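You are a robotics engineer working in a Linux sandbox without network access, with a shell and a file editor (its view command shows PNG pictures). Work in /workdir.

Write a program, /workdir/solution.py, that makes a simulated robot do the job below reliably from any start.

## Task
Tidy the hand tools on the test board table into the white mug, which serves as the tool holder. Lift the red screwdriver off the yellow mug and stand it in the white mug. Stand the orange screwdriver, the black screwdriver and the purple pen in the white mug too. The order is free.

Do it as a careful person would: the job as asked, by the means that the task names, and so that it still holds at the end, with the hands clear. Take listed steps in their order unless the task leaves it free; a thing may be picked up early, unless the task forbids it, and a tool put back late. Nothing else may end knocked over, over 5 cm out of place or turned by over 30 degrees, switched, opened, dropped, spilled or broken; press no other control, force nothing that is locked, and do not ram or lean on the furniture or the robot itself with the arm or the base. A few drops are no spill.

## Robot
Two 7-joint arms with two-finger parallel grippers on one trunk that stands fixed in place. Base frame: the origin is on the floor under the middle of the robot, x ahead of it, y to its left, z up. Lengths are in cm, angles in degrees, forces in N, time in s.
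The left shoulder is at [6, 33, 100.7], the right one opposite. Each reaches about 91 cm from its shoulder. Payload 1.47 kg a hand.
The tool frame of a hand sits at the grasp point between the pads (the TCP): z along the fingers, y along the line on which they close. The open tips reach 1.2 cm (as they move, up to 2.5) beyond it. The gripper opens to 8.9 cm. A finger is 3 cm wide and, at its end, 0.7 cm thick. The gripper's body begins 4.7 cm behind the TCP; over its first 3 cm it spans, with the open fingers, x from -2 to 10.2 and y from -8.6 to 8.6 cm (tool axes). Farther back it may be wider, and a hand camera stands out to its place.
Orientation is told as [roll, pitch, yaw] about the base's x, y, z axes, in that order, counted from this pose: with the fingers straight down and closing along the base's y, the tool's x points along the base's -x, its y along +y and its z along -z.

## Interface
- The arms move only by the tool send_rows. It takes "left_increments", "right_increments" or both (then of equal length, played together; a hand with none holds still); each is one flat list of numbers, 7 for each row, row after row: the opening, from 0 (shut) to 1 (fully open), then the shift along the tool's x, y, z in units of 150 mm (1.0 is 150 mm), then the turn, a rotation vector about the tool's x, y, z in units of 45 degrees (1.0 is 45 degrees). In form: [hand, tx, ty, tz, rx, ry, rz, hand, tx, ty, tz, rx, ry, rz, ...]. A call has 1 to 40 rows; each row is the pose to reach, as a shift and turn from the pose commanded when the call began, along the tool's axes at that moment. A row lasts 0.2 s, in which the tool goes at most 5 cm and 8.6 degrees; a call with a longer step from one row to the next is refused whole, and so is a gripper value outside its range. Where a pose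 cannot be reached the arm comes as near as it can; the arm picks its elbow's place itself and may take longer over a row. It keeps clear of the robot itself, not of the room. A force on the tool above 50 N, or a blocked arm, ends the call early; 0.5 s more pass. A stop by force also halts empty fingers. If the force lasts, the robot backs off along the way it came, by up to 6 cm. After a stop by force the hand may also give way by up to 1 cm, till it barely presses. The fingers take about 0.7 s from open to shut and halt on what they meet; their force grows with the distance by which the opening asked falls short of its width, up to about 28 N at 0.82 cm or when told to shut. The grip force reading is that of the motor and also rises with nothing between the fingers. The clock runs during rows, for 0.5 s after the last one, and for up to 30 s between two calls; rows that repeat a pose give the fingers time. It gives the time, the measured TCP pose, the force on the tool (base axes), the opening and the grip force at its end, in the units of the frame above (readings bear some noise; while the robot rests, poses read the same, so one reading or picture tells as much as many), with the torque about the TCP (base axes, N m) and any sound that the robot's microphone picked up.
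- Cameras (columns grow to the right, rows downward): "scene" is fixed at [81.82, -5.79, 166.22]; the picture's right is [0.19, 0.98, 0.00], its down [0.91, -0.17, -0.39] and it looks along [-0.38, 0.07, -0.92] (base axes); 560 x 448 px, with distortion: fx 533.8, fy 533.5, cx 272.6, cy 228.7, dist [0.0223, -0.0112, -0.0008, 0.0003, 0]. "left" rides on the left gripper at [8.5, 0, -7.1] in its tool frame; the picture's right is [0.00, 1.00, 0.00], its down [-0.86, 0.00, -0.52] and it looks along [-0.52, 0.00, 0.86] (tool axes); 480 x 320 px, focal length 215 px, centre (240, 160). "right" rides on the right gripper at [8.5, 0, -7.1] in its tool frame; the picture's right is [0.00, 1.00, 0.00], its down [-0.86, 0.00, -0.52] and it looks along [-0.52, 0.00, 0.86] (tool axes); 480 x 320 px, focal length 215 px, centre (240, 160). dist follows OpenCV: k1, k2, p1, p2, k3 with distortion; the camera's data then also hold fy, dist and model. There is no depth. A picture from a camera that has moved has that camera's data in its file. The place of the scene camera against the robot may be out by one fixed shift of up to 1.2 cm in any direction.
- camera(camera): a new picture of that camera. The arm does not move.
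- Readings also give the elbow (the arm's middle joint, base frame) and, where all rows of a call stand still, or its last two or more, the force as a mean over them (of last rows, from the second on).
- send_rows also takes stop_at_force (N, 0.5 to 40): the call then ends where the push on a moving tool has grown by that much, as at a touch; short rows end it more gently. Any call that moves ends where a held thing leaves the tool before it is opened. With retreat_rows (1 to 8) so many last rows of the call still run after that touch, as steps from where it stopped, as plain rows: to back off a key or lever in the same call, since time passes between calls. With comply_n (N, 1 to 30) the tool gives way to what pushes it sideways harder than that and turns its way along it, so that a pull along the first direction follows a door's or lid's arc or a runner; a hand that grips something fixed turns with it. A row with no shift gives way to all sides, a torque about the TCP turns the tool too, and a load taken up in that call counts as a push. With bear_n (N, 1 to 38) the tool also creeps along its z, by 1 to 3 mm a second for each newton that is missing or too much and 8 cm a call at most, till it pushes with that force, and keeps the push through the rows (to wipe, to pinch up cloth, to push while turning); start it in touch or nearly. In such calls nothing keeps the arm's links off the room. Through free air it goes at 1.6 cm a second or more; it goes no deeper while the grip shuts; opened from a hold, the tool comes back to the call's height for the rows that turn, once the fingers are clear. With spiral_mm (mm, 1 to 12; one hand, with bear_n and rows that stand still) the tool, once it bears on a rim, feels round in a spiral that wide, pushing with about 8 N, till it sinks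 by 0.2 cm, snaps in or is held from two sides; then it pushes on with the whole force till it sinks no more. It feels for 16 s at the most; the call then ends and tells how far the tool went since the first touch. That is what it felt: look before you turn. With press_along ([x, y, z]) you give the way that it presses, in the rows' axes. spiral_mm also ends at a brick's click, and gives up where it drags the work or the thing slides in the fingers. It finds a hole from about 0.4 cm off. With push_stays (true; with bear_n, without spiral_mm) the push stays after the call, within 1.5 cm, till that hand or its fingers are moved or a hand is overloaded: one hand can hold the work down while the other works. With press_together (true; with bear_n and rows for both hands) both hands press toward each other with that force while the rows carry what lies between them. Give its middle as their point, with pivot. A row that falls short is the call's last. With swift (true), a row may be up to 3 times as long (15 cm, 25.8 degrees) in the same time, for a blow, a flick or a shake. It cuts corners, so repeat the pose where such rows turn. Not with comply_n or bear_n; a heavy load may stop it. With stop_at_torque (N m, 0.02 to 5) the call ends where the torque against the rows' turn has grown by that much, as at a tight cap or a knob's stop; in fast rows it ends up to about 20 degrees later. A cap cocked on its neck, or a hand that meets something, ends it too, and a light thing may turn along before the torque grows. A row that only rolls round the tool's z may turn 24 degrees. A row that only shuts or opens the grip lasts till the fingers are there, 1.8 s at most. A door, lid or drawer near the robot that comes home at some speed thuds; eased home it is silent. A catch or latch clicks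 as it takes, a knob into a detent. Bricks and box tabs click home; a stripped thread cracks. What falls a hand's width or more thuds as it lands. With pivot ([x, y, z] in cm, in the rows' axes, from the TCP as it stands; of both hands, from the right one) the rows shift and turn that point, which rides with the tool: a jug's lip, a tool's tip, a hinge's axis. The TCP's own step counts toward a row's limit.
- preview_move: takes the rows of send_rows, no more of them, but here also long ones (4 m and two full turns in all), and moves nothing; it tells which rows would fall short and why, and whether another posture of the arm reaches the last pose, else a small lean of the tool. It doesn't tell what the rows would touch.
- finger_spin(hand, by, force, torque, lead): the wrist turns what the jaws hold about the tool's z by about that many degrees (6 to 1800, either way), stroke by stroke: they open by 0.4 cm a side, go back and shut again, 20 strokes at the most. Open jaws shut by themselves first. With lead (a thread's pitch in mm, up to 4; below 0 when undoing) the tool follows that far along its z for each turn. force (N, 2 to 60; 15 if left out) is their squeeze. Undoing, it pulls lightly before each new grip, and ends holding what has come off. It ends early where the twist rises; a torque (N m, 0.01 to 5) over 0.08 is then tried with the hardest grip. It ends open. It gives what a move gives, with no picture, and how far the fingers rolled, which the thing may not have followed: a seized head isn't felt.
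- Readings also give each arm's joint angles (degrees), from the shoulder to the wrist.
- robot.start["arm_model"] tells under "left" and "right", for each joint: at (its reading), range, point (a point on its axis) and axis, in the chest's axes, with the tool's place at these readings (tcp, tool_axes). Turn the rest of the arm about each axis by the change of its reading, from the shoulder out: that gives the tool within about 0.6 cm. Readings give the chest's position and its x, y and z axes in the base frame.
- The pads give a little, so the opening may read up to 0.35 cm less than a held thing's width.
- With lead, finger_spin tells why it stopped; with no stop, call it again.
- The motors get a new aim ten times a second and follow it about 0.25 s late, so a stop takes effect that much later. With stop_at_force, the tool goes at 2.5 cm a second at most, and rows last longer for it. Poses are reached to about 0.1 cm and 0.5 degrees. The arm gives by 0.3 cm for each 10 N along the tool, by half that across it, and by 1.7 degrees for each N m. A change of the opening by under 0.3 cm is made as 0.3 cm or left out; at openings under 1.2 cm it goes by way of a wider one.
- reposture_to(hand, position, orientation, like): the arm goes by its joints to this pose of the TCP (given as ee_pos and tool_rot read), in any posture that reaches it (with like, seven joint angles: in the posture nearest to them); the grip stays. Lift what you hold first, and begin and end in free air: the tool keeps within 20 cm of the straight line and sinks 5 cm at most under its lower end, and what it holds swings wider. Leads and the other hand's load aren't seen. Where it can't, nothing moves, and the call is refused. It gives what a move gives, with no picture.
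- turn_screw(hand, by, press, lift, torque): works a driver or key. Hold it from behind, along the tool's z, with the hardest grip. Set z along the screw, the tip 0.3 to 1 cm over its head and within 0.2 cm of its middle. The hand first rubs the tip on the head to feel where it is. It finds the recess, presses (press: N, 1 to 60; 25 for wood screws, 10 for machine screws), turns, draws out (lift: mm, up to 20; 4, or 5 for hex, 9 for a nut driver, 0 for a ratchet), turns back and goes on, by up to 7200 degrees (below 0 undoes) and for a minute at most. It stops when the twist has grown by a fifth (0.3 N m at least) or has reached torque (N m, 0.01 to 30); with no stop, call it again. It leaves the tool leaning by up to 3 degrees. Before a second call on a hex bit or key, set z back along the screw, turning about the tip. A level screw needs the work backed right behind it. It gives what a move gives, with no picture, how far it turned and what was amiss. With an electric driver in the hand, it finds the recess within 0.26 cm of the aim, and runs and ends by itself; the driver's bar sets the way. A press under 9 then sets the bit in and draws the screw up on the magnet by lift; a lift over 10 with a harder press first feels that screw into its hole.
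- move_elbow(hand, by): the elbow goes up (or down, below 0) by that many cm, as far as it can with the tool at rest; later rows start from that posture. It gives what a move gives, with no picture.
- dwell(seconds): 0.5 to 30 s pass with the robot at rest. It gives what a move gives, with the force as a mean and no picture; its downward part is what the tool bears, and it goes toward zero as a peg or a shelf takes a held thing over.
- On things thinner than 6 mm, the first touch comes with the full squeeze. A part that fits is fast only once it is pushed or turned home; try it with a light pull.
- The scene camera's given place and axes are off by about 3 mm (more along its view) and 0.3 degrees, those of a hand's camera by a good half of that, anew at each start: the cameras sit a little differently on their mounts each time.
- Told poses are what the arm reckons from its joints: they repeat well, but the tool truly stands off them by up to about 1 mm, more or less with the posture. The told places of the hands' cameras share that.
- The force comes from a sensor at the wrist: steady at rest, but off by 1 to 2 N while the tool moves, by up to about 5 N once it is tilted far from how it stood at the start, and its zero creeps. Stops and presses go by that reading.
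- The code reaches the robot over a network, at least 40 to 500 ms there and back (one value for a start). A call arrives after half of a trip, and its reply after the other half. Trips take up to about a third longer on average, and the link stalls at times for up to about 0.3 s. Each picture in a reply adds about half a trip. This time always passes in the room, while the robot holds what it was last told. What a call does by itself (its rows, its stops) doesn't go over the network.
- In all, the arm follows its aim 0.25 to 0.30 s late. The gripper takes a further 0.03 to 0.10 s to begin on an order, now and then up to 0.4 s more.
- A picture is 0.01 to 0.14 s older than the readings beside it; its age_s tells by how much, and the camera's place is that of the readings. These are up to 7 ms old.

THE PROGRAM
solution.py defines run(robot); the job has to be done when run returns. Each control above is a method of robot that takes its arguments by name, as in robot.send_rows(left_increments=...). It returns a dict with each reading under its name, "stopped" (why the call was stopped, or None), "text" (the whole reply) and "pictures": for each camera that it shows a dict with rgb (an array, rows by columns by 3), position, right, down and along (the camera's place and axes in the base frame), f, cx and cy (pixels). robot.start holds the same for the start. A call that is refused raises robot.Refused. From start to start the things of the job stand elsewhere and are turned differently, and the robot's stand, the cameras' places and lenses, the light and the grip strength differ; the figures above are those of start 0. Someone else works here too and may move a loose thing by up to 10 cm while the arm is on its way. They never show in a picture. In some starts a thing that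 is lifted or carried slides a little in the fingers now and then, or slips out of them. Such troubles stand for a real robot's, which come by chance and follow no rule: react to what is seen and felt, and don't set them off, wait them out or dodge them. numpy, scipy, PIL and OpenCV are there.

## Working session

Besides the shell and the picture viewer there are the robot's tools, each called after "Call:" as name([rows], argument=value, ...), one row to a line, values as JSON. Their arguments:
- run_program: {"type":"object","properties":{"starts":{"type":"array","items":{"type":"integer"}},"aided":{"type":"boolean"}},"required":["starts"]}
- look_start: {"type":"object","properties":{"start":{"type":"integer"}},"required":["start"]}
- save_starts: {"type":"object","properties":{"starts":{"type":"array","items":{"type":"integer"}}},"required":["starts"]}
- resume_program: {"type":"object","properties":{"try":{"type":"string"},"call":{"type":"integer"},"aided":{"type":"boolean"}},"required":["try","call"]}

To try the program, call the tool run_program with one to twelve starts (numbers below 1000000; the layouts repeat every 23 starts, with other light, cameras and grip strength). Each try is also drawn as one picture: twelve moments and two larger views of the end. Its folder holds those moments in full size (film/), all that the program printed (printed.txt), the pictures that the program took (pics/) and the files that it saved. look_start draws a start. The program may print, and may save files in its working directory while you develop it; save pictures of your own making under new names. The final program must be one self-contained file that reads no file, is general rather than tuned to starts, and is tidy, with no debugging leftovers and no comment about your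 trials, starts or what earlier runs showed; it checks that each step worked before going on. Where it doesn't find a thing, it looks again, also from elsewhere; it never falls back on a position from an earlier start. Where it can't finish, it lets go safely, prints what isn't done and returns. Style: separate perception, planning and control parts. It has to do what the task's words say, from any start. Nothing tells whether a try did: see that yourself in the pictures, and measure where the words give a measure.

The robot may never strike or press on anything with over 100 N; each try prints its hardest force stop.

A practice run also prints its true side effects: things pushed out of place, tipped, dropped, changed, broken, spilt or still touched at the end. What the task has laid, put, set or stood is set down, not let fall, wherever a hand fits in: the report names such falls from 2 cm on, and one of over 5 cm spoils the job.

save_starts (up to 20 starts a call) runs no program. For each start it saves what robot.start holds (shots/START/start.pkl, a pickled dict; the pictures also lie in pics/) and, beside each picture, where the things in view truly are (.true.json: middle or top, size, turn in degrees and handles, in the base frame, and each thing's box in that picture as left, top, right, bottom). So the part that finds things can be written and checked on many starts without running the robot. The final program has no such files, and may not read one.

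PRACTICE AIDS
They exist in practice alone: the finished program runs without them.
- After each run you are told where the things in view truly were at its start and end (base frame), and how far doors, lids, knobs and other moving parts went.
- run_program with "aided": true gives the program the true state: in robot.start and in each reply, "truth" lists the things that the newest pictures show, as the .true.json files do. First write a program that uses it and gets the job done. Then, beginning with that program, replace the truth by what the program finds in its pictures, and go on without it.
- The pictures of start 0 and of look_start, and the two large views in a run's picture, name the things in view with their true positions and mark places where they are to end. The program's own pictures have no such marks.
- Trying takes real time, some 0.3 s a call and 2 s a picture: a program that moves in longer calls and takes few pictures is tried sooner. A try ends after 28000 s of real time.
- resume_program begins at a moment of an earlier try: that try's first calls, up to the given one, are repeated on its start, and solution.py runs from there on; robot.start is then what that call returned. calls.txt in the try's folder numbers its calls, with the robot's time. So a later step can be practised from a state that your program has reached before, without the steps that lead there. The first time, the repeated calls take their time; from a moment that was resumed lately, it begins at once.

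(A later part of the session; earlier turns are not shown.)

```bash
cd /workdir; cat src/b_see.py
```

```text
# =====================================================================================
# Perception
# =====================================================================================

WOOD = np.array([150.0, 111.0, 62.0])   # every picture is balanced so that the table has this colour
CHROMA = {"wood": (0.11, 0.14), "grey": (0.02, 0.02), "red": (0.34, 0.01), "orange": (0.28, 0.14),
          "purple": (0.11, -0.13), "yellow": (0.13, 0.25), "green": (-0.2, 0.12), "blue": (-0.12, -0.17)}
BEARINGS = np.radians(range(0, 360, 4))
CELL = 0.6                              # of the map of the table top
BALL = unit([p for p in product((-1, 0, 1), repeat=3) if any(p)])


class View:
    """A picture as maps of how much each pixel has of a colour; NaN where the robot covers it."""

    def __init__(self, picture, covers):
        self.eye = np.array(picture["position"], float)
        self.frame = np.array([picture[key] for key in ("right", "down", "along")], float).T
        self.focal = np.array([picture["f"], picture.get("fy", picture["f"])])
        self.centre = np.array([picture["cx"], picture["cy"]])
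        self.distortion = picture.get("dist")
        self.maps = self.colours(np.asarray(picture["rgb"]))
        self.blank([ball[:3] + 1.1 * ball[3] * BALL for ball in covers
                    if np.linalg.norm(ball[:3] - self.eye) > ball[3] + 2.5], 4)

    @staticmethod
    def colours(rgb):
        hue, saturation, value = cv2.split(cv2.cvtColor(np.float32(rgb / 255), cv2.COLOR_RGB2HSV))
        wooden = (hue > 24) & (hue < 42) & (saturation > 0.44) & (value > 0.22)
        gain = WOOD / np.median(rgb[wooden], 0) if wooden.mean() > 0.02 else 1.0
        red, green, blue = cv2.split(cv2.GaussianBlur(np.float32(rgb * gain), (0, 0), 0.6))
        total = red + green + blue
        u, v = (red - green) / (total + 20), (green - blue) / (total + 20)
        apart = np.array([(u - a) ** 2 + (v - b) ** 2 for a, b in CHROMA.values()])
        weights = np.exp((apart.min(0) - apart) / (2 * 0.05 ** 2))
        maps = dict(zip(CHROMA, weights / weights.sum(0)))
        lit = [cv2.blur(cv2.blur(image, (51, 51)), (51, 51)) for image in (maps["wood"] * total, maps["wood"])]
        level = (lit[0] + 0.05 * WOOD.sum()) / (lit[1] + 0.05)
        tint = np.hypot(u, v) / np.hypot(*CHROMA["wood"])
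        maps["light"] = np.log(total / level + 0.1)
        cables = cv2.morphologyEx(maps["light"], cv2.MORPH_BLACKHAT, np.ones((7, 7), np.uint8)) > 0.3
        maps["bare"] = maps["wood"] * ~cables
        maps["pale"] = np.clip(1.1 - 1.05 * tint, 0, 1)
        maps["white"] = np.clip(1.6 * maps["pale"], 0, 1) * np.clip(total / level / 0.9, 0, 1)
        maps["black"] = (np.clip((0.68 - tint * np.sqrt(total / level)) / 0.3, 0, 1)
                         * np.clip(0.45 - 0.75 * maps["light"], 0, 1))
        return {name: np.float32(image) for name, image in maps.items()}

    def blank(self, bodies, margin):
        """Gives up the pixels that show these convex bodies, and a margin round them."""
        covered = np.zeros(self.maps["wood"].shape, np.uint8)
        for outline in map(self.project, bodies):
            outline = np.clip(outline[np.isfinite(outline[:, 0])], -3e3, 3e3).round().astype(np.int32)
            if len(outline) > 2:
                cv2.fillConvexPoly(covered, cv2.convexHull(outline), 1)
        covered = cv2.dilate(covered, np.ones((2 * margin + 1,) * 2, np.uint8)) > 0
        self.maps = {name: np.where(covered, np.nan, image) for name, image in self.maps.items()}

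    def project(self, points):
        local = (points - self.eye) @ self.frame
        flat = local[..., :2] / np.where(local[..., 2:] > 0.5, local[..., 2:], np.nan)
        if self.distortion is not None:
            k1, k2, p1, p2, k3 = self.distortion
            x, y = flat[..., 0], flat[..., 1]
            r2 = np.minimum(x * x + y * y, 1)
            skew = np.stack([2 * p1 * x * y + p2 * (r2 + 2 * x * x), p1 * (r2 + 2 * y * y) + 2 * p2 * x * y], -1)
            flat = flat * (1 + r2 * (k1 + r2 * (k2 + r2 * k3)))[..., None] + skew
        return flat * self.focal + self.centre

    def sample(self, colour, points):
        """The map's values where these points show; NaN where they do not."""
        pixels = np.float32(np.clip(np.nan_to_num(self.project(points), nan=-9), -9, 9e3)).reshape(-1, 2)
        padded = np.resize(pixels, (len(pixels) // 512 + 1, 512, 2))
        values = cv2.remap(self.maps[colour], padded, None, cv2.INTER_LINEAR, borderValue=np.nan)
        return values.ravel()[:len(pixels)].reshape(points.shape[:-1])

    def step(self, colour, edge, outward, reaches):
        """How much more of the colour there is just inside the edge points than just outside."""
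        offsets = np.multiply.outer(reaches, np.broadcast_to(outward, edge.shape))
        return (self.sample(colour, edge - offsets) - self.sample(colour, edge + offsets)).mean(0)

    def ridge(self, colour, points, aside):
        """How much more of the colour there is at the points than to either side of them."""
        flanks = np.maximum(self.sample(colour, points + aside), self.sample(colour, points - aside))
        return self.sample(colour, points) - flanks


def tally(unseen, *parts):
    """The weighted sum of each part's mean evidence, with a set value for what cannot be seen."""
    return sum(weight * np.nan_to_num(values, nan=unseen).mean(-1) for weight, values in parts)


def climb(score, start, spread, rounds=16):
    """The parameters near start with the highest score, and that score."""
    noise = np.random.default_rng(0).normal(size=(rounds, 60, len(start)))
    centre = best = np.array(start, float)
    for k in range(rounds):
        tries = np.vstack([best, centre, centre + np.multiply(spread, 0.8 ** k * noise[k])])
        values = score(tries)
        order = np.argsort(-values)
        best, centre = tries[order[0]], tries[order[:6]].mean(0)
    return best, values[order[0]]


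def search(score, starts, spread, count=4):
    """Climbs from the best few of many starts that differ from each other."""
    if not len(starts):
        return None, -np.inf
    values = np.concatenate([score(part) for part in np.array_split(starts, len(starts) // 3000 + 1)])
    peaks = []
    while len(peaks) < count and values.max() > -np.inf:
        start = starts[values.argmax()]
        values[(np.abs(starts - start) <= 5 * np.array(spread)).all(1)] = -np.inf
        peaks.append(climb(score, start, spread))
    return max(peaks, key=lambda peak: peak[1])


def table_grid(table, spacing, height):
    """Points at one height over the table top."""
    depth, across = np.meshgrid(np.arange(0.5, TABLE_DEPTH, spacing), np.arange(-85, 85, spacing))
    return ((depth + table.front)[..., None] * table.inward + across[..., None] * np.cross(UP, table.inward)
            + height * UP)


def with_bearings(places, bearings):
    return np.c_[np.repeat(places, len(bearings), 0), np.tile(bearings, len(places))]


# ---- furniture

def find_table(views):
    """The table, from where its wood ends at the front edge and at the test board."""
    def score(poses):
        inward = heading(poses[:, 0])[:, None]
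        edge = (poses[:, 1, None, None] * inward + np.arange(-70, 71, 3)[:, None] * np.cross(UP, inward)
                + TABLE_Z * UP)
        return sum(np.nansum(view.step("wood", edge, -inward, (0.7, 2.0, 4.0)), 1)
                   + np.nansum(view.step("wood", edge + TABLE_DEPTH * inward, inward, (1.5, 3.0)), 1) for view in views)

    starts = np.array(list(product(np.radians(range(-90, 91, 3)), np.arange(10, 76, 2.0))))
    (bearing, front), edge_points = search(score, starts, (0.02, 1.0))
    return Table(heading(bearing), front) if edge_points > 12 else None


def panel_match(view, poses, unseen=0.0):
    """Evidence of the panel's grey top and of its edges at these poses (x, y, yaw)."""
    half = np.array(PANEL_SIZE) / 2
    axes = np.stack([heading(poses[:, 2]), heading(poses[:, 2] + np.pi / 2), np.tile(UP, (len(poses), 1))], 1)
    centre = np.c_[poses[:, :2], np.full(len(poses), TABLE_Z + half[2])]
    eye = np.einsum("nij,nj->ni", axes, view.eye - centre)
    edges = []
    for along, (a, b) in product(range(3), product((-1, 1), repeat=2)):
        i, j = (along + 1) % 3, (along + 2) % 3
        local = np.zeros((5, 3))
        local[:, along], local[:, i], local[:, j] = np.linspace(-0.8, 0.8, 5), a, b
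        points = centre[:, None] + (local * half) @ axes
        across = 0.7 * unit(np.cross(axes[:, None, along], points - view.eye))
        change = sum(np.abs(view.step(colour, points, across, (1.0,))) for colour in ("light", "light", "pale"))
        shows = (a * eye[:, i] > half[i]) | (b * eye[:, j] > half[j])
        edges.append(np.where(shows[:, None], np.tanh(change), 0.25))
    top = np.array([(x, y, 1) for x, y in product((-0.8, 0, 0.8), repeat=2)]) * half
    grey = view.sample("pale", centre[:, None] + top @ axes)
    return tally(unseen, (1.0, np.concatenate(edges, 1) - 0.25), (0.15, grey - 0.5))


def find_panel(views, table):
    grid = table_grid(table, 1.2, TABLE_Z + PANEL_SIZE[2]).reshape(-1, 3)
    grid = grid[np.abs(table.depth(grid) - TABLE_DEPTH / 2) < TABLE_DEPTH / 2 - 5]
    ring = grid[:, None] + 3.5 * heading(np.arange(6))
    grey = np.concatenate([view.sample("pale", ring) for view in views], 1)
    places = grid[(np.sum(grey > 0.5, 1) > 1) & (np.sum(grey < 0.3, 1) < 2), :2]
    starts = with_bearings(places, np.radians(range(0, 180, 12)))
    pose, score = search(lambda poses: sum(panel_match(view, poses) for view in views), starts, (0.7, 0.7, 0.1))
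    return (Panel(pose[:2], pose[2]) if pose is not None else None), score


def follow_panel(view, panel):
    """The panel as it was, unless the view clearly shows that it has been moved."""
    known = np.array([*panel.xy, panel.yaw])
    _, stayed = climb(lambda poses: panel_match(view, poses, unseen=0.5) - 0.03 * np.abs(poses - known).sum(1),
                      known, (0.7, 0.7, 0.03), 6)
    starts = known + list(product(range(-12, 13), range(-12, 13), (-0.4, -0.2, 0, 0.2, 0.4)))
    pose, score = search(lambda poses: panel_match(view, poses), starts, (0.5, 0.5, 0.07), 2)
    return Panel(pose[:2], pose[2]) if score > max(0.28, stayed + 0.12) else panel


# ---- mugs

def mug_match(view, name, places):
    """Evidence of a mug's outline at these places: its rim behind, its foot in front."""
    shape = MUGS[name]
    out = heading(np.radians(range(0, 360, 10)))
    rim = np.c_[places, np.full(len(places), TABLE_Z + shape.height)][:, None] + shape.radius * out
    facing = np.sum((view.eye - rim) * out, -1, keepdims=True) > 0
    outline = view.step(name, rim - facing * (shape.height - 0.3) * UP, out, (0.2, 0.6))
    lip = np.clip(view.ridge("light", rim - shape.wall / 2 * out, 0.6 * out) / 0.3, -0.3, 1)
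    return tally(0.1, (0.75, outline), (0.25, lip))


def handle_match(view, mug):
    """Evidence for and against a mug's handle at each of the bearings."""
    shape, arc = mug.shape, np.linspace(-0.8, 0.8, 7)[:, None]
    circle = (shape.radius + 0.3) * heading(BEARINGS)
    view = copy(view)
    view.blank([np.vstack([mug.rim + circle, mug.rim + circle - shape.height * UP])], 1)
    colour = view.sample(mug.name, mug.rim + (shape.radius + 0.3 + 3.1 * np.cos(arc)) * heading(BEARINGS)[:, None]
                         - (0.5 + 0.3 * np.sin(arc)) * shape.height * UP)
    flanks = np.nan_to_num([np.roll(colour, steps, 0) for steps in (-6, 6)], nan=0.4)
    score = tally(0.0, (0.5, colour - flanks.max(0) - 0.1), (0.5, colour - flanks.mean(0) - 0.1))
    return ndimage.uniform_filter1d(score, 3, mode="wrap")


def find_mug(view, name, table):
    """The likeliest mug of this colour in the view, and how sure that is."""
    shape = MUGS[name]
    grid = table_grid(table, 0.7, TABLE_Z + shape.height).reshape(-1, 3)
    ring = view.sample(name, grid[:, None] + (shape.radius - 0.6) * heading(np.arange(8) * np.pi / 4))
    places = grid[np.sum(ring > 0.4, 1) >= 4, :2]
    xy, score = search(lambda places: mug_match(view, name, places), places, (0.4, 0.4), 2)
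    return (Mug(name, xy) if xy is not None else None), score


def mug_stayed(view, mug):
    """Whether a close view, which may show only part of the rim, has the mug where it was."""
    def score(places):
        return mug_match(view, mug.name, places) - 0.3 * np.maximum(np.linalg.norm(places - mug.xy, axis=1) - 1.2, 0)

    return climb(score, mug.xy, (0.6, 0.6), 8)[1] > 0.16


# ---- tools

def tool_match(view, name, tip, axis, unseen=0.25):
    """Evidence of a tool's coloured part and of its bare metal, at many poses."""
    shape = TOOLS[name]
    places, radii = np.array(shape.profile).T

    def at(back):
        return tip[:, None] - np.array(back)[:, None] * axis[:, None]

    sight = unit(at([shape.middle]) - view.eye)
    side = unit(np.cross(axis[:, None], sight))
    ahead = np.cross(sight, side)
    end_on = np.abs(np.sum(sight * axis[:, None], -1, keepdims=True))
    back = np.linspace(places[0] + 0.5, places[-1] - 0.8, 8)
    wide, reaches = np.interp(back, places, radii)[:, None], (0.15, min(0.5, 0.9 * shape.radius))
    left, right = (view.step(name, at(back) + wide * way, way, reaches) for way in (side, -side))
    ends = [view.step(name, at([places[k]]) + radii[k] * (0.8 * end_on * way + np.array([[-0.5], [0.5]]) * side),
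                      way, (0.15, 0.45, 1.0)) for k, way in ((0, ahead), (-1, -ahead))]
    marks = [np.minimum(1.4 * view.ridge("pale", at(shape.metal), 0.6 * side), 1),
             view.step("pale", at([0.0]), ahead, (0.3, 0.7))]
    if shape.cap:                       # a pen's point may look as dark as its cap, but is not as blunt
        inner, outer = (np.array([[view.sample("black", at(end) + reach * way) for way in (side, -side)]
                                  for end in ((0.2, 0.45), shape.cap)]) for reach in (0.25, 0.8))
        point, cap = np.where(outer < 0.35, inner - outer, np.nan)
        marks = np.clip([*(0.5 * marks[0] + 0.15 - 3 * point), *(2.5 * cap - 0.6)], -1, 1)
    return tally(unseen, (0.46, (left + right) / 4 + np.minimum(left, right) / 2), (0.3, np.concatenate(ends, 1)),
                 (0.24, np.concatenate(marks, 1)))


def lying_poses(name, poses):
    """Tips and axes from rows of x, y, z of the coloured part's middle, dip and bearing."""
    axis = np.cos(poses[:, 3:4]) * heading(poses[:, 4]) - np.sin(poses[:, 3:4]) * UP
    return poses[:, :3] + TOOLS[name].middle * axis, axis


def find_lying(view, name, places, dip):
    """The likeliest tool with its middle near one of the places, all of one height, either way round."""
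    shape = TOOLS[name]
    places = places[view.sample(name, places) > 0.45]
    ring = view.sample(name, places[:, None] + (shape.radius + 0.9) * heading(np.arange(12) * np.pi / 6))
    purity = view.sample(name, places) - np.nan_to_num(ring, nan=0.3).mean(1)
    places = places[np.argsort(-purity)[:min(600, np.sum(purity > 0.2))]]
    if not len(places):
        return

    def resting(flat):
        return np.c_[flat[:, :2], np.tile((places[0, 2], dip), (len(flat), 1)), flat[:, 2]]

    def score(flat):
        return tool_match(view, name, *lying_poses(name, resting(flat)))

    bearings = np.radians(range(0, 180, 3))
    ways = heading(bearings)[:, None]
    lines = places[:, None, None] + np.linspace(-0.4, 0.4, 7)[:, None] * np.ptp(shape.coloured) * ways
    streak = tally(0.25, (1.0, view.ridge(name, lines, (shape.radius + 0.5) * np.cross(UP, ways))))
    starts = np.vstack([np.c_[places[:, :2], bearings[streak.argmax(1)] + turn] for turn in (0, np.pi)])
    rough, _ = search(score, starts, (0.3, 0.3, 0.05), 4)
    slid = rough[:2] + np.arange(-6, 6.1, 0.3)[:, None] * heading(rough[2])[:2]
    for turn in (0, np.pi):
        flat, best = search(score, with_bearings(slid, [rough[2] + turn]), (0.15, 0.15, 0.02), 1)
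        yield propped(view, name, resting(flat[None])[0], best)


def propped(view, name, pose, score):
    """The tool and its score, raised or tilted from this pose if it clearly lies on something."""
    shape = TOOLS[name]
    ray = (view.eye - pose[:3]) / (view.eye[2] - pose[2])

    def raised(change):
        return pose + np.c_[change[:, :2], np.zeros(len(change)), change[:, 3:]] + np.outer(change[:, 2], (*ray, 0, 0))

    def free_score(change):
        tip, axis = lying_poses(name, raised(change))
        butt = tip - (shape.length - 1) * axis
        sunk = np.maximum(TABLE_Z + 0.2 - tip[:, 2], 0) + np.maximum(TABLE_Z + shape.radius - butt[:, 2], 0)
        return tool_match(view, name, tip, axis) - np.abs(change[:, 2:4]) @ (0.02, 0.15) - sunk

    change, free = climb(free_score, np.zeros(5), (0.2, 0.2, 1.0, 0.12, 0.03), 22)
    better = free > score + 0.05
    tip, axis = lying_poses(name, raised(better * change[None]))
    return Tool(name, tip[0], axis[0]), free if better else score


def find_standing(view, name, mug):
    """The likeliest tool that stands on its tip in this mug, and its score."""
    inner = mug.shape.radius - mug.shape.wall
    foot, top = inner - 0.7, inner - 1.15 * TOOLS[name].radius
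    if name == "black":                 # the mug's floor is as dark as this handle
        view = copy(view)
        view.blank([mug.floor + (inner - 0.3) * heading(np.radians(range(0, 360, 20)))], 1)
        view.maps[name] = 1.6 * view.maps[name] * np.clip(-1.3 * view.maps["light"] - 0.3, 0, 1)

    def poses(offsets):
        tip = mug.floor + np.c_[offsets[:, :2], np.zeros(len(offsets))]
        return tip, unit(tip - mug.rim - np.c_[offsets[:, 2:], np.zeros(len(offsets))])

    def score(offsets):
        low, high = np.linalg.norm(offsets[:, :2], axis=1), np.linalg.norm(offsets[:, 2:], axis=1)
        odd = 0.1 * np.maximum(low - foot, 0) + 0.1 * np.maximum(high - top, 0) + 0.02 * np.abs(high - top)
        return tool_match(view, name, *poses(offsets), unseen=0.1) - odd

    feet = np.vstack([(0, 0), foot * heading(np.radians(range(0, 360, 30)))[:, :2]])
    starts = np.array([(*a, *b) for a, b in product(feet, top * heading(np.radians(range(0, 360, 8)))[:, :2])])
    offsets, best = search(score, starts, (0.7, 0.7, 0.25, 0.25), 2)
    tip, axis = poses(offsets[None])
    return Tool(name, tip[0], axis[0]), best


def sight_gap(view, world, points):
    """By how much the lines of sight to these points miss the mugs and the panel."""
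    rays = points + np.arange(0, 40, 1.3).reshape(-1, *[1] * points.ndim) * unit(view.eye - points)
    gaps = [np.maximum(np.linalg.norm(rays[..., :2] - mug.xy, axis=-1) - mug.shape.radius, rays[..., 2] - mug.rim[2])
            for mug in world.mugs.values()]
    return np.min([world.panel.distance(rays) - 0.5, *gaps], (0, 1))


def tool_candidates(view, name, world):
    """Where the tool may be, with scores: on the table, across a mug or in one."""
    shape = TOOLS[name]
    grid = table_grid(world.table, 0.4, TABLE_Z + shape.radius).reshape(-1, 3)
    lying = list(find_lying(view, name, grid, 0.0))
    for mug in world.mugs.values():
        near = grid[np.linalg.norm(grid[:, :2] - mug.xy, axis=1) < mug.shape.radius + 1] + mug.shape.height * UP
        dip = 0.0 if shape is PEN else np.arctan2(shape.radius - shape.thin, 1.75 * mug.shape.radius)
        lying += [(tool, score - 0.12 * (mug.name == "white")) for tool, score in find_lying(view, name, near, dip)]
    for tool, score in lying:
        if world.table.depth(tool.at(shape.middle)) > 0:
            yield tool, score * np.mean(sight_gap(view, world, tool.at(np.linspace(*shape.coloured, 8))) > 0)
    for mug in world.mugs.values():
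        tool, score = find_standing(view, name, mug)
        yield tool, score - 0.12 * (mug.name == "yellow")


def shows_in(view, name, mug):
    """Whether some of a tool's colour shows in the mouth of the mug.  Black always does."""
    offsets = np.array(list(product(np.arange(-4, 4, 0.1), repeat=2)))
    offsets = offsets[np.linalg.norm(offsets, axis=1) < mug.shape.radius - 0.6]
    area = 0.01 * np.sum(view.sample(name, mug.rim + np.c_[offsets, np.zeros(len(offsets))]) > 0.6)
    return name != "black" and area > 0.3


def find_tool(view, name, world):
    """The tool's pose if the view shows it.  Less evidence will do where it was last known."""
    known, white = world.tools.get(name), world.mugs.get("white")
    fair = []
    for tool, score in tool_candidates(view, name, world):
        expected = 0.0
        if known is not None:
            reverse = Tool(name, known.butt, -known.axis)
            expected = max(share * np.exp(-(tool.offset(way) / 3) ** 2) for way, share in ((known, 1), (reverse, 0.6)))
        needed = 0.48 if known is None else 0.56 - 0.16 * expected
        if white is not None and white.holds(tool):
            if world.stands(name):
                expected, needed = 1.0, 0.3
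            if shows_in(view, name, white):
                needed = 0.1
        if score > needed:
            fair.append((score + 0.12 * expected, tool))
    return max(fair, key=lambda entry: entry[0])[1] if fair else None


# ---- keeping track

class Watch:
    """What is known of the table, kept up to date from views."""

    SURE = {"white": 0.33, "yellow": 0.22, "panel": 0.35}

    def __init__(self):
        self.world = World()
        self.handles = dict.fromkeys(MUGS, 0.0)         # the evidence so far for each bearing
        self.wood = 0.0                 # how wooden each cell of the table top looked when last seen

    def furnish(self, views):
        """Finds the table and the panel.  Whether both are sure."""
        self.world.table = find_table(views)
        if self.world.table is None:
            return False
        self.world.panel, score = find_panel(views, self.world.table)
        return score > self.SURE["panel"]

    def update(self, view, tools, slack=0.0):
        """Names the mugs and those of the tools that a view shows, and notes changes beyond the slack."""
        world, seen = self.world, set()
        for name in MUGS:
            mug, score = find_mug(view, name, world.table)
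            if score > self.SURE[name]:
                seen.add(name)
                self.place_mug(mug, handle_match(view, mug), slack)
        for name in tools:
            if world.stands(name) and "white" not in seen:
                continue
            if tool := find_tool(view, name, world):
                seen.add(name)
                if name not in world.tools or tool.offset(world.tools[name]) > slack:
                    world.tools[name] = tool
        grid = table_grid(world.table, CELL, TABLE_Z)
        wood, clear = view.sample("bare", grid), sight_gap(view, world, grid)
        steep = unit(view.eye - grid)[..., 2] > 0.6
        self.wood = np.where((wood > 0.5) & (clear > 0) | (wood < 0.5) & (clear > 5) & steep, wood, self.wood)
        return seen

    def place_mug(self, mug, handle, slack):
        """Notes where a mug is; what stands in it goes along."""
        known = self.world.mugs.setdefault(mug.name, mug)
        shift = np.array([*(mug.xy - known.xy), 0])
        if np.linalg.norm(shift) > slack:
            for name, tool in self.world.tools.items():
                if known.holds(tool):
                    self.world.tools[name] = replace(tool, tip=tool.tip + shift)
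            known.xy = mug.xy
        evidence = self.handles[mug.name] = handle + 0.9 * self.handles[mug.name] * (np.linalg.norm(shift) < 2.5)
        known.handle = BEARINGS[evidence.argmax()] if evidence.max() > 0.2 else None

    def bare(self):
        """A function that tells how far points lie inside the part of the table that is bare but for the tools."""
        table = self.world.table
        grid = table_grid(table, CELL, TABLE_Z)
        under_tools = [tool.distance(grid) < 0.9 for tool in self.world.tools.values()]
        patches, _ = ndimage.label(np.any([self.wood > 0.5, *under_tools], 0))
        by_mugs = np.any([np.linalg.norm(grid - mug.floor, axis=-1) < 12 for mug in self.world.mugs.values()], 0)
        room = CELL * ndimage.distance_transform_edt(np.pad(np.isin(patches, patches[by_mugs]) & (patches > 0), 1))
        axes = np.array([np.cross(UP, table.inward), table.inward]) / CELL

        def inside(points):
            return ndimage.map_coordinates(room, np.moveaxis((points - grid[0, 0]) @ axes.T + 1, -1, 0), order=1)
        return inside
```

```bash
cd /workdir; cat src/c_plan.py src/d_hands.py
```

```text
# =====================================================================================
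# Planning
# =====================================================================================

CLUTTER_HEIGHT = 3.6                    # of the small parts that lie about
TRAVEL_Z = TABLE_Z + 16.5               # above the mugs and all that stands in them
HIGH_Z = TABLE_Z + PANEL_SIZE[2] + 10   # above the panel too, while that is not found
JOINT_STRAIN = np.array([0.25, 0.3, 0.3, 0.3, 0.2, 0.2, 0.05])
JOINT_TRAVEL = np.array([1.0, 1.0, 0.8, 0.8, 0.5, 0.6, 0.4])
PARKED = np.radians([-12, -38, 0, 128, 0, 90, 0])


def gap(spheres, distance):
    return (distance(spheres[..., :3]) - spheres[..., 3]).min(-1)


def strain(q):
    """How awkward postures are: far from the easy one, or close to a joint's limit."""
    room = np.minimum(q - JOINT_LOW, JOINT_HIGH - q)
    return ((q - JOINT_EASY) ** 2 @ JOINT_STRAIN) + 12 * (np.maximum(0.25 - room, 0) ** 2).sum(-1)


def travel(a, b):
    return np.linalg.norm((a - b) * JOINT_TRAVEL, axis=-1)


def frame_of(axis, normal):
    axis, normal = np.broadcast_arrays(axis, normal)
    return np.stack([axis, normal, np.cross(axis, normal)], -1)


@dataclass
class Hold:
    """How a tool sits in the hand.  The hand lies on the side to which normal points."""
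    tool: Tool
    cost: float = 0.0

    @classmethod
    def make(cls, name, lean, flipped, back, depth, cost=0.0):
        """The hand leans back over the butt; its lowest corner reaches depth past the axis."""
        axis = np.array([np.cos(lean), 0, np.sin(lean)])
        normal = np.array([np.sin(lean), 0, -np.cos(lean)])
        corner = np.array([-PAD_HALF * np.sign(lean), 0, PAD_REACH])
        line = corner + depth * normal + np.linspace(-4, 4, 161)[:, None] * axis
        middle = line[(np.abs(line[:, 0]) <= PAD_HALF) & (line[:, 2] <= PAD_REACH)].mean(0)
        mirror = (-1, 1, 1) if flipped else (1, 1, 1)
        return cls(Tool(name, (middle + back * axis) * mirror, axis * mirror), cost)

    @classmethod
    def of(cls, tool, position, rotation):
        """The hold that the jaws get on a tool when they shut at this pose and centre it."""
        held = tool.seen_from(position, rotation)
        return cls(Tool(tool.name, held.tip * (1, 0, 1), unit(held.axis * (1, 0, 1))))

    @property
    def normal(self):
        return unit(np.cross((0, 1, 0), self.tool.axis)) * np.sign(self.tool.axis[0])

    @property
    def width(self):
        """Of the handle or the shaft, whichever is between the pads."""
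        shape = self.tool.shape
        back = (self.tool.tip - (0, 0, PAD_REACH - 1)) @ self.tool.axis
        return 2 * (shape.radius if back > shape.coloured[0] - PAD_HALF else shape.thin)

    @property
    def opening(self):
        """Width of the jaws while they come over the tool or leave it."""
        return self.width + 1.3

    def hand_poses(self, tip, axis, normal):
        """Poses of the hand that put the tool's tip, axis and normal there."""
        rotation = frame_of(axis, normal) @ frame_of(self.tool.axis, self.normal).T
        return tip - rotation @ self.tool.tip, rotation


@dataclass
class Stop:
    """A pose at which the hand works, with the posture above it from which it comes down."""
    side: str
    hold: Hold
    position: np.ndarray
    rotation: np.ndarray
    rise: float
    above: np.ndarray
    cost: float
    index: int                          # which of the poses on offer it is

    @property
    def tool(self):
        return self.hold.tool.moved(self.position, self.rotation)


class Planner:
    """Chooses grasps, places, viewpoints and routes that keep clear of all that is known."""

    def __init__(self, arms, joints):
        self.arms = arms
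        self.joints = joints                            # each arm's present posture
        self.shunned = []                               # stops at which something went wrong
        self.random = np.random.default_rng(0)

    # ---- clearance

    @staticmethod
    def room_gap(world, spheres):
        """Clearance from the test board and the panel, less a margin for their placing."""
        def board(points):
            return TABLE_DEPTH - 2.5 + 0.08 * np.minimum(points[..., 2] - TABLE_Z, 30) - world.table.depth(points)
        clear = np.full(len(spheres), 9.0)
        if world.table is not None:
            clear = np.minimum(clear, gap(spheres, board))
        if world.panel is not None:
            clear = np.minimum(clear, gap(spheres, world.panel.distance) - 1.2)
        return clear

    def hand_gap(self, world, position, rotation, opening):
        """Clearance of the hand from all but the tools in the white mug, and from those."""
        pads = placed(pad_spheres(opening), position, rotation)
        palm = placed(palm_spheres(opening) + (0, 0, 0, 0.4), position, rotation)
        hand = np.concatenate([pads, palm], 1)
        firm = np.minimum(self.room_gap(world, hand), gap(palm, lambda p: p[..., 2] - TABLE_Z))
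        loose = np.full(len(hand), 9.0)
        for mug in world.mugs.values():
            firm = np.minimum(firm, gap(hand, mug.distance))
        for name, tool in world.tools.items():
            if world.stands(name):
                loose = np.minimum(loose, gap(hand, tool.distance))
            else:
                firm = np.minimum(firm, gap(hand, tool.distance) + 0.3)
        return firm, loose

    def arm_gap(self, world, side, q, other=None):
        """Clearance of the arm's links from the room, and of arm and hand from the robot."""
        arm = self.arms[side]
        links = arm.links(q)
        position, rotation, points, _ = arm.forward(q)
        hand = placed(np.array([(0, 0, -1, 5.5), (0, 0, -9, 7), (8, 0, -8, 3), (0, 0, -22, 6)]), position, rotation)
        both = np.concatenate([hand, links], 1)
        low = gap(links, lambda p: p[..., 2] - TABLE_Z - 2)
        for mug in world.mugs.values():
            low = np.minimum(low, gap(links, lambda p: segment_distance(p, mug.floor, mug.rim) - 9))
        walls = gap(both, lambda p: np.minimum(np.minimum(68 - p[..., 1], 85 + p[..., 1]), p[..., 0] + 32))
        front = both[:, :7]
        own = np.minimum(gap(front, lambda p: segment_distance(p, arm.shoulder - 27 * UP, arm.shoulder) - 9.5),
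                         self.sphere_gap(hand, links[:, -4:]))
        twin = SIDES[side == "left"]
        rest = self.body(twin, self.joints[twin] if other is None else other)
        return np.minimum.reduce([self.room_gap(world, links) - 0.5, low, walls, own, self.sphere_gap(both, rest) - 3])

    def body(self, side, q):
        """Coarse spheres over a whole arm and its column."""
        arm = self.arms[side]
        position, rotation, _, _ = arm.forward(q)
        hand = placed(np.array([(0, 0, -2, 8.5), (0, 0, -10, 8), (8, 0, -8, 3), (0, 0, -22, 6)]), position, rotation)
        column = np.array([[(*(arm.shoulder - drop * UP), 10) for drop in (0, 12, 24)]])
        return np.concatenate([hand, arm.links(q), column], 1)

    @staticmethod
    def sphere_gap(a, b):
        between = np.linalg.norm(a[:, :, None, :3] - b[:, None, :, :3], axis=-1)
        return (between - a[:, :, None, 3] - b[:, None, :, 3]).min((1, 2))

    def travel_gap(self, world, side, q, load, other=None):
        """Clearance on the way, where hand and load stay above all the small things."""
        hand = self.loaded_hand(side, q, load)
        floor = self.headroom(world, hand) + 1.5
        return np.minimum.reduce([self.room_gap(world, hand), floor, self.arm_gap(world, side, q, other)])

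    def loaded_hand(self, side, q, load):
        position, rotation, _, _ = self.arms[side].forward(q)
        local = [pad_spheres(4.0)[[0, 1, 4, 5]], palm_spheres(4.0)] + ([load.spheres()] if load else [])
        return placed(np.vstack(local), position, rotation)

    @staticmethod
    def travel_level(world):
        return TRAVEL_Z if world.panel else HIGH_Z

    def headroom(self, world, spheres):
        return gap(spheres, lambda p: p[..., 2]) - self.travel_level(world)

    # ---- stops

    def stops(self, world, side, hold, position, rotation, cost, like, count, apart=0.25):
        """The best few of these poses that the arm can come straight down to, in postures that far apart."""
        arm = self.arms[side]
        index, q = arm.postures(position, rotation, like)
        if not len(index):
            return []
        for stop in self.shunned:
            cost = cost + 2 * (stop.side == side) * np.exp(-np.sum((position - stop.position) ** 2, 1) / 9
                                                           - np.sum((rotation - stop.rotation) ** 2, (1, 2)) / 0.1)
        score = cost[index] + strain(q) + (0 if like is None else 0.5 * travel(q, like))
        best = np.argsort(score)[:100 + 4 * count]
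        index, q, score = index[best], q[best], score[best]
        local = np.vstack([pad_spheres(hold.opening), palm_spheres(hold.opening), hold.tool.spheres()])
        lowest = gap(placed(local, position[index], rotation[index]), lambda p: p[..., 2])
        rise = np.maximum(TRAVEL_Z + 0.5 - lowest, 7.0)
        track, fine = arm.follow(q, rise[:, None] * UP)
        clear = self.arm_gap(world, side, track[:, ::2].reshape(-1, 7), PARKED).reshape(len(q), -1).min(1)
        score += 0.5 * strain(track[:, -1]) + 0.3 * np.maximum(2.5 - clear, 0) ** 2
        found = []
        for k in np.argsort(score):
            if fine[k] and clear[k] > 0 and all(travel(track[k, -1], s.above) >= apart for s in found):
                i = index[k]
                found.append(Stop(side, hold, position[i], rotation[i], rise[k], track[k, -1], score[k], i))
                if len(found) == count:
                    break
        return found

    def column_gap(self, world, position, rotation, opening, heights=(0, 1.5, 3.5, 6, 10)):
        """The hand's clearances all the way down to the poses."""
        gaps = [self.hand_gap(world, position + h * UP, rotation, opening) for h in heights]
        return np.min(gaps, 0)

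    @staticmethod
    def holds(tool, any_lean=False):
        """Ways to hold a tool, each with a cost; with any_lean also those that cannot stand it up."""
        shape = tool.shape
        lying = tool.at(12)[2] < TABLE_Z + shape.radius + 0.6
        depth = shape.radius - 0.1 if lying else shape.radius + 0.2
        leans = [(45, False, 0.0), (35, False, 0.1), (25, False, 0.7), (12, False, 1.6), (55, False, 1.2),
                 (14, True, 1.6), (0, True, 2.2), (0, False, 2.6)]
        backs = [(shape.length - 1.2 - 0.9 * shape.radius, 0.0)]
        if any_lean:
            leans += [(-20, True, 2.0), (-40, True, 2.5), (-14, False, 2.5)]
            backs += shape.other_grips
        return [Hold.make(tool.name, np.radians(lean), flipped, back, depth, cost + more)
                for (lean, flipped, cost), (back, more) in product(leans, backs)]

    def grasps(self, world, tool, side, hold, like=None, count=3):
        """Stops at which this hand takes the tool with this hold."""
        level = unit(np.cross(tool.axis, UP) + (1e-6, 0, 0))
        steep = abs(tool.axis[2]) > 0.3
        rolls = np.radians(np.arange(-180, 180, 20) if steep else [0])
        normal = turned(tool.axis, rolls) @ np.cross(level, tool.axis)
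        position, rotation = hold.hand_poses(tool.tip, tool.axis, normal)
        firm, loose = self.column_gap(world.without(tool.name), position, rotation, hold.opening)
        clear = np.minimum(firm, loose + 0.3)
        ok = (clear > 0) & (rotation[:, 2, 2] < -0.2)
        cost = hold.cost + 1.5 * np.maximum(1.2 - clear, 0) ** 2
        return self.stops(world, side, hold, position[ok], rotation[ok], cost[ok], like, count)

    def refit(self, world, grasp):
        """The same grasp on the tool as it is now seen, or None if that has moved or is hemmed in."""
        tool, hold = world.tools[grasp.hold.tool.name], grasp.hold
        if tool.offset(grasp.tool) > 3:
            return None
        normal = unit(np.cross(tool.axis, np.cross(grasp.rotation @ hold.normal, tool.axis)))
        position, rotation = hold.hand_poses(tool.tip, tool.axis, normal)
        firm, loose = self.column_gap(world.without(tool.name), position[None], rotation[None], hold.opening)
        return replace(grasp, position=position, rotation=rotation) if min(firm, loose + 0.3) > -0.2 else None

    def stands(self, world, side, hold, like, count=3):
        """Stops at which this hand stands its tool in the white mug, leaning close to the rim."""
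        mug = world.mugs["white"]
        world = world.without(hold.tool.name)
        slant, foot, aside, bearing = np.array(list(product(
            (2.5, 1.3), (1.2, 0.3, -0.8), (-1.0, 0.0, 1.0), np.radians(np.arange(0, 360, 20))))).T
        out = heading(bearing)
        tip = mug.floor + foot[:, None] * out + aside[:, None] * np.cross(UP, out)
        axis = unit(tip - (mug.rim + slant[:, None] * out))
        crowding = 0.3 * aside ** 2 + 0.5 * (2.5 - slant) + 2 * np.maximum(1.8 - slant + foot, 0)
        for stop in self.shunned:
            if stop.tool.name == hold.tool.name:
                crowding += 3 * np.exp(-np.sum((tip - stop.tool.tip) ** 2 + 25 * (axis - stop.tool.axis) ** 2, 1))
        if others := [tool for name, tool in world.tools.items() if world.stands(name)]:
            turn = hold.hand_poses(tip, axis, unit(np.cross(axis, out)))
            body = placed(hold.tool.spheres(), *turn)
            swept = np.concatenate([body + (0, 0, h, 0) for h in (0, 1, 2, 3.5, 5, 7)], 1)
            crowding += sum(2.5 * np.maximum(0.7 - gap(swept, tool.distance), 0) ** 2 for tool in others)
        best = np.arange(len(tip)).reshape(2, 9, 18)
        best = np.take_along_axis(best, crowding[best].argmin(1)[:, None], 1).ravel()
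        pick, roll = (grid.ravel() for grid in np.meshgrid(best, np.radians(np.arange(0, 360, 15))))
        normal = unit(heading(roll) - axis[pick] * np.sum(heading(roll) * axis[pick], 1, keepdims=True))
        position, rotation = hold.hand_poses(tip[pick], axis[pick], normal)
        reach = np.linalg.norm(position - 24.7 * rotation[:, :, 2] - self.arms[side].shoulder, axis=1)
        ok = np.flatnonzero(reach < 72)
        firm, loose = self.column_gap(world, position[ok], rotation[ok], hold.opening - 0.3, (0, 1.5, 3.5))
        over_clutter = gap(placed(palm_spheres(hold.opening), position[ok], rotation[ok]), lambda p: p[..., 2])
        firm = np.minimum(firm, over_clutter - TABLE_Z - CLUTTER_HEIGHT)
        facing = np.sum(normal * out[pick], 1)[ok]
        cost = (crowding[pick[ok]] + 2 * np.maximum(1.0 - firm, 0) ** 2 + 2.5 * np.maximum(1.0 - loose, 0) ** 2
                + 0.6 * (1 + facing))
        order = np.array([k for k in np.argsort(cost) if firm[k] > 0.1][:140], int)
        return self.stops(world, side, hold, position[ok[order]], rotation[ok[order]], cost[order], like, count)

    def direct(self, world, tool):
        """The cost, grasp and stand of the cheapest way into the mug with one hand, or None."""
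        options = []
        for side, hold in product(SIDES, self.holds(tool)):
            if grasps := self.grasps(world, tool, side, hold):
                idle = 0.15 * travel(grasps[0].above, self.joints[side])
                options.append((grasps[0].cost + idle, grasps))
        best, best_cost = None, np.inf
        for cost, grasps in sorted(options, key=lambda option: option[0]):
            if cost + 1.5 > best_cost:
                break
            first = grasps[0]
            for grasp, stand in product(grasps, self.stands(world, first.side, first.hold, first.above)):
                total = (cost - first.cost + grasp.cost + stand.cost
                         + 0.5 * (travel(grasp.above, stand.above) - travel(first.above, stand.above)))
                if total < best_cost:
                    best, best_cost = (grasp, stand), total
        return best and (best_cost, *best)

    def spots(self, world, name, bare):
        """Tips and axes of the tool lying on free parts of the table, each with a cost."""
        shape = TOOLS[name]
        x, y, yaw = np.array(list(product(range(28, 84, 4), range(-62, 44, 4), np.radians(range(0, 360, 30))))).T
        axis = heading(yaw)
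        tip = np.c_[x, y, np.full(len(x), TABLE_Z + shape.radius)] + shape.length / 2 * axis
        line = tip[:, None] - np.linspace(0, shape.length + 1, 9)[:, None] * axis[:, None]
        room = np.minimum(bare(line), world.table.depth(line) - 2)
        for thing in [world.panel, *world.mugs.values(), *world.without(name).tools.values(),
                      *(stop.tool for stop in self.shunned)]:
            room = np.minimum(room, thing.distance(line))
        room = np.minimum(room[:, :5].min(1) + 1.2, room[:, 5:].min(1))
        free = room > 2.8
        return tip[free], axis[free], 0.25 * np.maximum(5.5 - room[free], 0) ** 2

    def lying_stops(self, world, side, hold, tip, axis, cost, like, count):
        """Stops for this hold at the poses of a tool that lies flat."""
        position, rotation = hold.hand_poses(tip, axis, UP)
        position[:, 2] += np.maximum(TABLE_Z + 0.1 - self.fingertips(position, rotation), 0)
        firm, loose = self.column_gap(world.without(hold.tool.name), position, rotation, hold.opening, (0, 5))
        clear = np.minimum(firm, loose)
        ok = np.flatnonzero((clear > 0.5) & np.isfinite(cost))
        cost = cost + 0.5 * np.maximum(2.5 - clear, 0) ** 2
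        stops = self.stops(world, side, hold, position[ok], rotation[ok], cost[ok], like, count, apart=0)
        return [replace(stop, index=ok[stop.index]) for stop in stops]

    @staticmethod
    def fingertips(position, rotation):
        """Height of the lowest corner of the pads."""
        return position[..., 2] + PAD_REACH * rotation[..., 2, 2] - PAD_HALF * np.abs(rotation[..., 2, 0])

    def good_spots(self, world, name, bare):
        """Free spots from which the tool can be brought into the mug, each with the cost of that."""
        tip, axis, cramped = self.spots(world, name, bare)
        onward = np.full(len(tip), np.inf)
        if len(tip):
            for side, hold in product(SIDES, self.holds(Tool(name, tip[0], axis[0]))[:3]):
                for stand in self.stands(world, side, hold, None, 1):
                    cost = cramped + hold.cost + stand.cost
                    for stop in self.lying_stops(world, side, hold, tip, axis, cost, stand.above, 100):
                        onward[stop.index] = min(onward[stop.index], stop.cost)
        good = np.isfinite(onward)
        return tip[good], axis[good], onward[good]

    def lay_down(self, world, side, hold, like, spots):
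        """The best stop at which to lay a held tool down for a better grasp, or None."""
        tip, axis, onward = spots
        way = np.linalg.norm(tip - self.arms[side].pose(like)[0], axis=1)
        stops = self.lying_stops(world, side, hold, tip, axis, onward + 0.02 * way, like, 1) if len(tip) else []
        return stops[0] if stops else None

    def relay(self, world, tool, bare):
        """The cost, grasp and lay-down of the cheapest way into the mug by a second grasp, or None."""
        spots = self.good_spots(world, tool.name, bare)
        grasps = [grasp for side, hold in product(SIDES, self.holds(tool, any_lean=True))
                  for grasp in self.grasps(world, tool, side, hold, count=1)]
        plans = []
        for grasp in sorted(grasps, key=lambda stop: stop.cost)[:6]:
            if rest := self.lay_down(world, grasp.side, grasp.hold, grasp.above, spots):
                plans.append((grasp.cost + rest.cost, grasp, rest))
        return min(plans, key=lambda plan: plan[0], default=None)

    def errand(self, world, name, bare):
        """The next grasp of a tool and the stop to take it to, in the mug or on the table, or None."""
        plan = self.direct(world, world.tools[name])
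        if plan is None or plan[0] > 7:
            detour = self.relay(world, world.tools[name], bare)
            if detour and (plan is None or detour[0] + 1 < plan[0]):
                plan = detour
        return plan and plan[1:]

    # ---- viewpoints and routes

    @staticmethod
    def lookouts(world, near):
        """Places whose views together cover the table within reach, the nearest first."""
        if world.table is None:
            return [np.array([55.0, y, TABLE_Z]) for y in (0, 25, -25)]
        places = [(world.table.front + depth) * world.table.inward + across * np.cross(UP, world.table.inward)
                  + TABLE_Z * UP for depth, across in product((12, 34), range(-66, 67, 22))]
        places = [place for place in places if 25 < place[0] < 95 and abs(place[1]) < 65]
        return sorted(places, key=lambda place: np.linalg.norm(place - near))

    def viewpoint(self, world, target, seen_from=(), then=None):
        """A hand and a posture whose camera looks steeply at the target, from a new direction.

        A hand that carries a tool to the stop then looks past that tool, from somewhere on its way.
        """
        slopes = [(0, 0)] + list(product((0.25, 0.5, 0.75), np.radians(range(0, 360, 45))))
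        slope, bearing, roll = np.array([(*s, r) for s in slopes for r in np.radians(range(0, 360, 30))]).T
        sight = -np.cos(slope)[:, None] * UP - np.sin(slope)[:, None] * heading(bearing)
        across = unit(np.cross(sight, heading(roll)))
        aim = unit([(-0.36, 0.42 * (-1) ** k if then else 0, 0.93) for k in range(len(roll))])
        rotation = frame_of(sight, across) @ frame_of(aim, unit(np.cross(aim, (1, 0, 0)))).transpose(0, 2, 1)
        eye = target - max(26, self.travel_level(world) + 16 - target[2]) * sight
        position = eye - rotation @ CAMERA_PLACE
        cost = 4 * slope ** 2
        for earlier in seen_from:
            cost += 8 * np.exp(-(np.linalg.norm(unit(earlier - target) + sight, axis=1) / 0.35) ** 2)
        if world.panel is not None:
            ray = target + np.linspace(0.1, 1, 10)[:, None, None] * (eye - target)
            cost += np.maximum(7 - world.panel.distance(ray).min(0), 0)
        views = []
        for side in [then.side] if then else SIDES:
            index, q = self.arms[side].postures(position, rotation, self.joints[side])
            score = cost[index] + strain(q) + 0.5 * travel(q, self.joints[side])
            score += travel(q, then.above) if then else 0.5 * travel(self.joints[SIDES[side == "left"]], PARKED)
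            best = np.argsort(score)[:300]
            if len(best):
                clear = self.travel_gap(world, side, q[best], then and then.hold.tool, PARKED)
                views += [(score[k], side, q[k]) for k in best[clear > 2][:1]]
        return min(views, key=lambda view: view[0])[1:] if views else None

    def route(self, world, side, goal, load=None):
        """Postures from the present one to the goal, joined by clear straight lines, or None."""
        start, arm = self.joints[side], self.arms[side]
        need = min(1.5, *(self.travel_gap(world, side, np.array([start, goal]), load) - 0.4))

        def clear(path):
            for a, b in zip(path, path[1:]):
                q = np.linspace(a, b, 3 + int(travel(a, b) / 0.03))
                for part in (q[2::6], q):
                    if self.travel_gap(world, side, part, load).min() < need:
                        return False
            return True

        def cost(paths):
            total = travel(paths[:, 1:], paths[:, :-1]).sum(1)
            if load:
                q = np.linspace(paths[:, :-1], paths[:, 1:], 5).transpose(1, 0, 2, 3)
                position, rotation, _, _ = arm.forward(q.reshape(-1, 7))
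                middle = (position + rotation @ load.at(9.0)).reshape(len(paths), -1, 3)
                total += 0.15 * np.maximum(9 - world.table.depth(middle), 0).mean(1) + 0.06 * middle[..., 2].max(1)
            return total

        for spread in (0.12, 0.3, 0.6, 1.0):
            count = 120
            share = np.sort(self.random.uniform(0.1, 0.9, (count, 2, 1)), 1)
            via = start + share * (goal - start) + spread * self.random.normal(0, 0.6, (count, 1, 7))
            via += spread * self.random.normal(0, 0.3, via.shape)
            via[:, :, 1] -= spread * self.random.uniform(0, 1, (count, 1))
            via[::2, 1] = via[::2, 0]
            via[0] = (start + goal) / 2
            via = np.clip(via, JOINT_LOW, JOINT_HIGH)
            via = via[self.travel_gap(world, side, via.reshape(-1, 7), load).reshape(count, 2).min(1) >= need]
            paths = np.concatenate([np.tile(start, (len(via), 1, 1)), via, np.tile(goal, (len(via), 1, 1))], 1)
            for path in paths[np.argsort(cost(paths))] if len(via) else []:
                if clear(path):
                    detour = travel(path[1:], path[:-1]).sum() - travel(start, goal)
                    return [goal] if detour < 1e-6 else [b for a, b in zip(path, path[1:]) if travel(a, b) > 0]
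        return None


# =====================================================================================
# Control
# =====================================================================================

FINGERS_DOWN = np.diag([-1.0, 1.0, -1.0])               # the pose from which orientations count
ROW_SHIFT, ROW_TURN = 15.0, np.radians(45)              # the units of a row
TOUCH, PRESS = 3.0, 9.0                                 # forces in N


class Hands:
    """The robot's controls, and its latest readings."""

    def __init__(self, robot):
        self.robot = robot
        self.readings, self.joints = {}, {}
        self.note(robot.start)
        self.asked = {side: self.width(side) for side in SIDES}

    def note(self, reply):
        self.readings.update(reply)
        for side in SIDES:
            self.joints[side] = np.radians(self.readings[f"{side}_joint angles"])
        return reply

    def pose(self, side):
        angles = self.readings[f"{side}_tool_rot"]
        return (np.array(self.readings[f"{side}_ee_pos"], float),
                Rotation.from_euler("xyz", angles, degrees=True).as_matrix() @ FINGERS_DOWN)

    def width(self, side):
        return self.readings[f"{side}_grip_width"]

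    def rows(self, side, shifts, turns, **options):
        opening = np.full(len(shifts), np.clip(self.asked[side] / FULL_OPENING, 0, 1))
        flat = np.c_[opening, shifts / ROW_SHIFT, turns / ROW_TURN].ravel().tolist()
        return self.note(self.robot.send_rows(**{f"{side}_increments": flat}, **options))

    def jaws(self, side, width):
        self.asked[side] = width
        self.rows(side, np.zeros((3, 3)), np.zeros((3, 3)))

    def line(self, side, position, rotation=None, step=2.0, guard=None):
        """Moves the tool straight to a pose, by step cm a row.  False if something stopped it."""
        here, facing = self.pose(side)
        shift = facing.T @ (position - here)
        turn = np.zeros(3) if rotation is None else Rotation.from_matrix(facing.T @ rotation).as_rotvec()
        count = np.clip(np.ceil(max(np.linalg.norm(shift) / step, np.linalg.norm(turn) / 0.07)), 1, 40)
        share = np.arange(1, count + 1)[:, None] / count
        options = {} if guard is None else {"stop_at_force": guard}
        return not self.rows(side, share * shift, share * turn, **options)["stopped"]

    def shift(self, side, by, **options):
        return self.line(side, self.pose(side)[0] + by, **options)

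    def swing(self, side, q, poses):
        """Moves by the joints to the posture, whose pose is the last of these, or else straight through them all."""
        position, rotation = poses[-1]
        angles = Rotation.from_matrix(rotation @ FINGERS_DOWN).as_euler("xyz", degrees=True)
        try:
            return not self.note(self.robot.reposture_to(
                hand=side, position=position.tolist(), orientation=angles.tolist(), like=np.degrees(q).tolist()
            ))["stopped"]
        except self.robot.Refused:
            return all(self.line(side, *pose) for pose in poses) and self.near(side, position, 1.0)

    def near(self, side, position, within):
        return np.linalg.norm(self.pose(side)[0] - position) < within

    def picture(self, camera):
        return self.robot.camera(camera=camera)["pictures"][camera]
```

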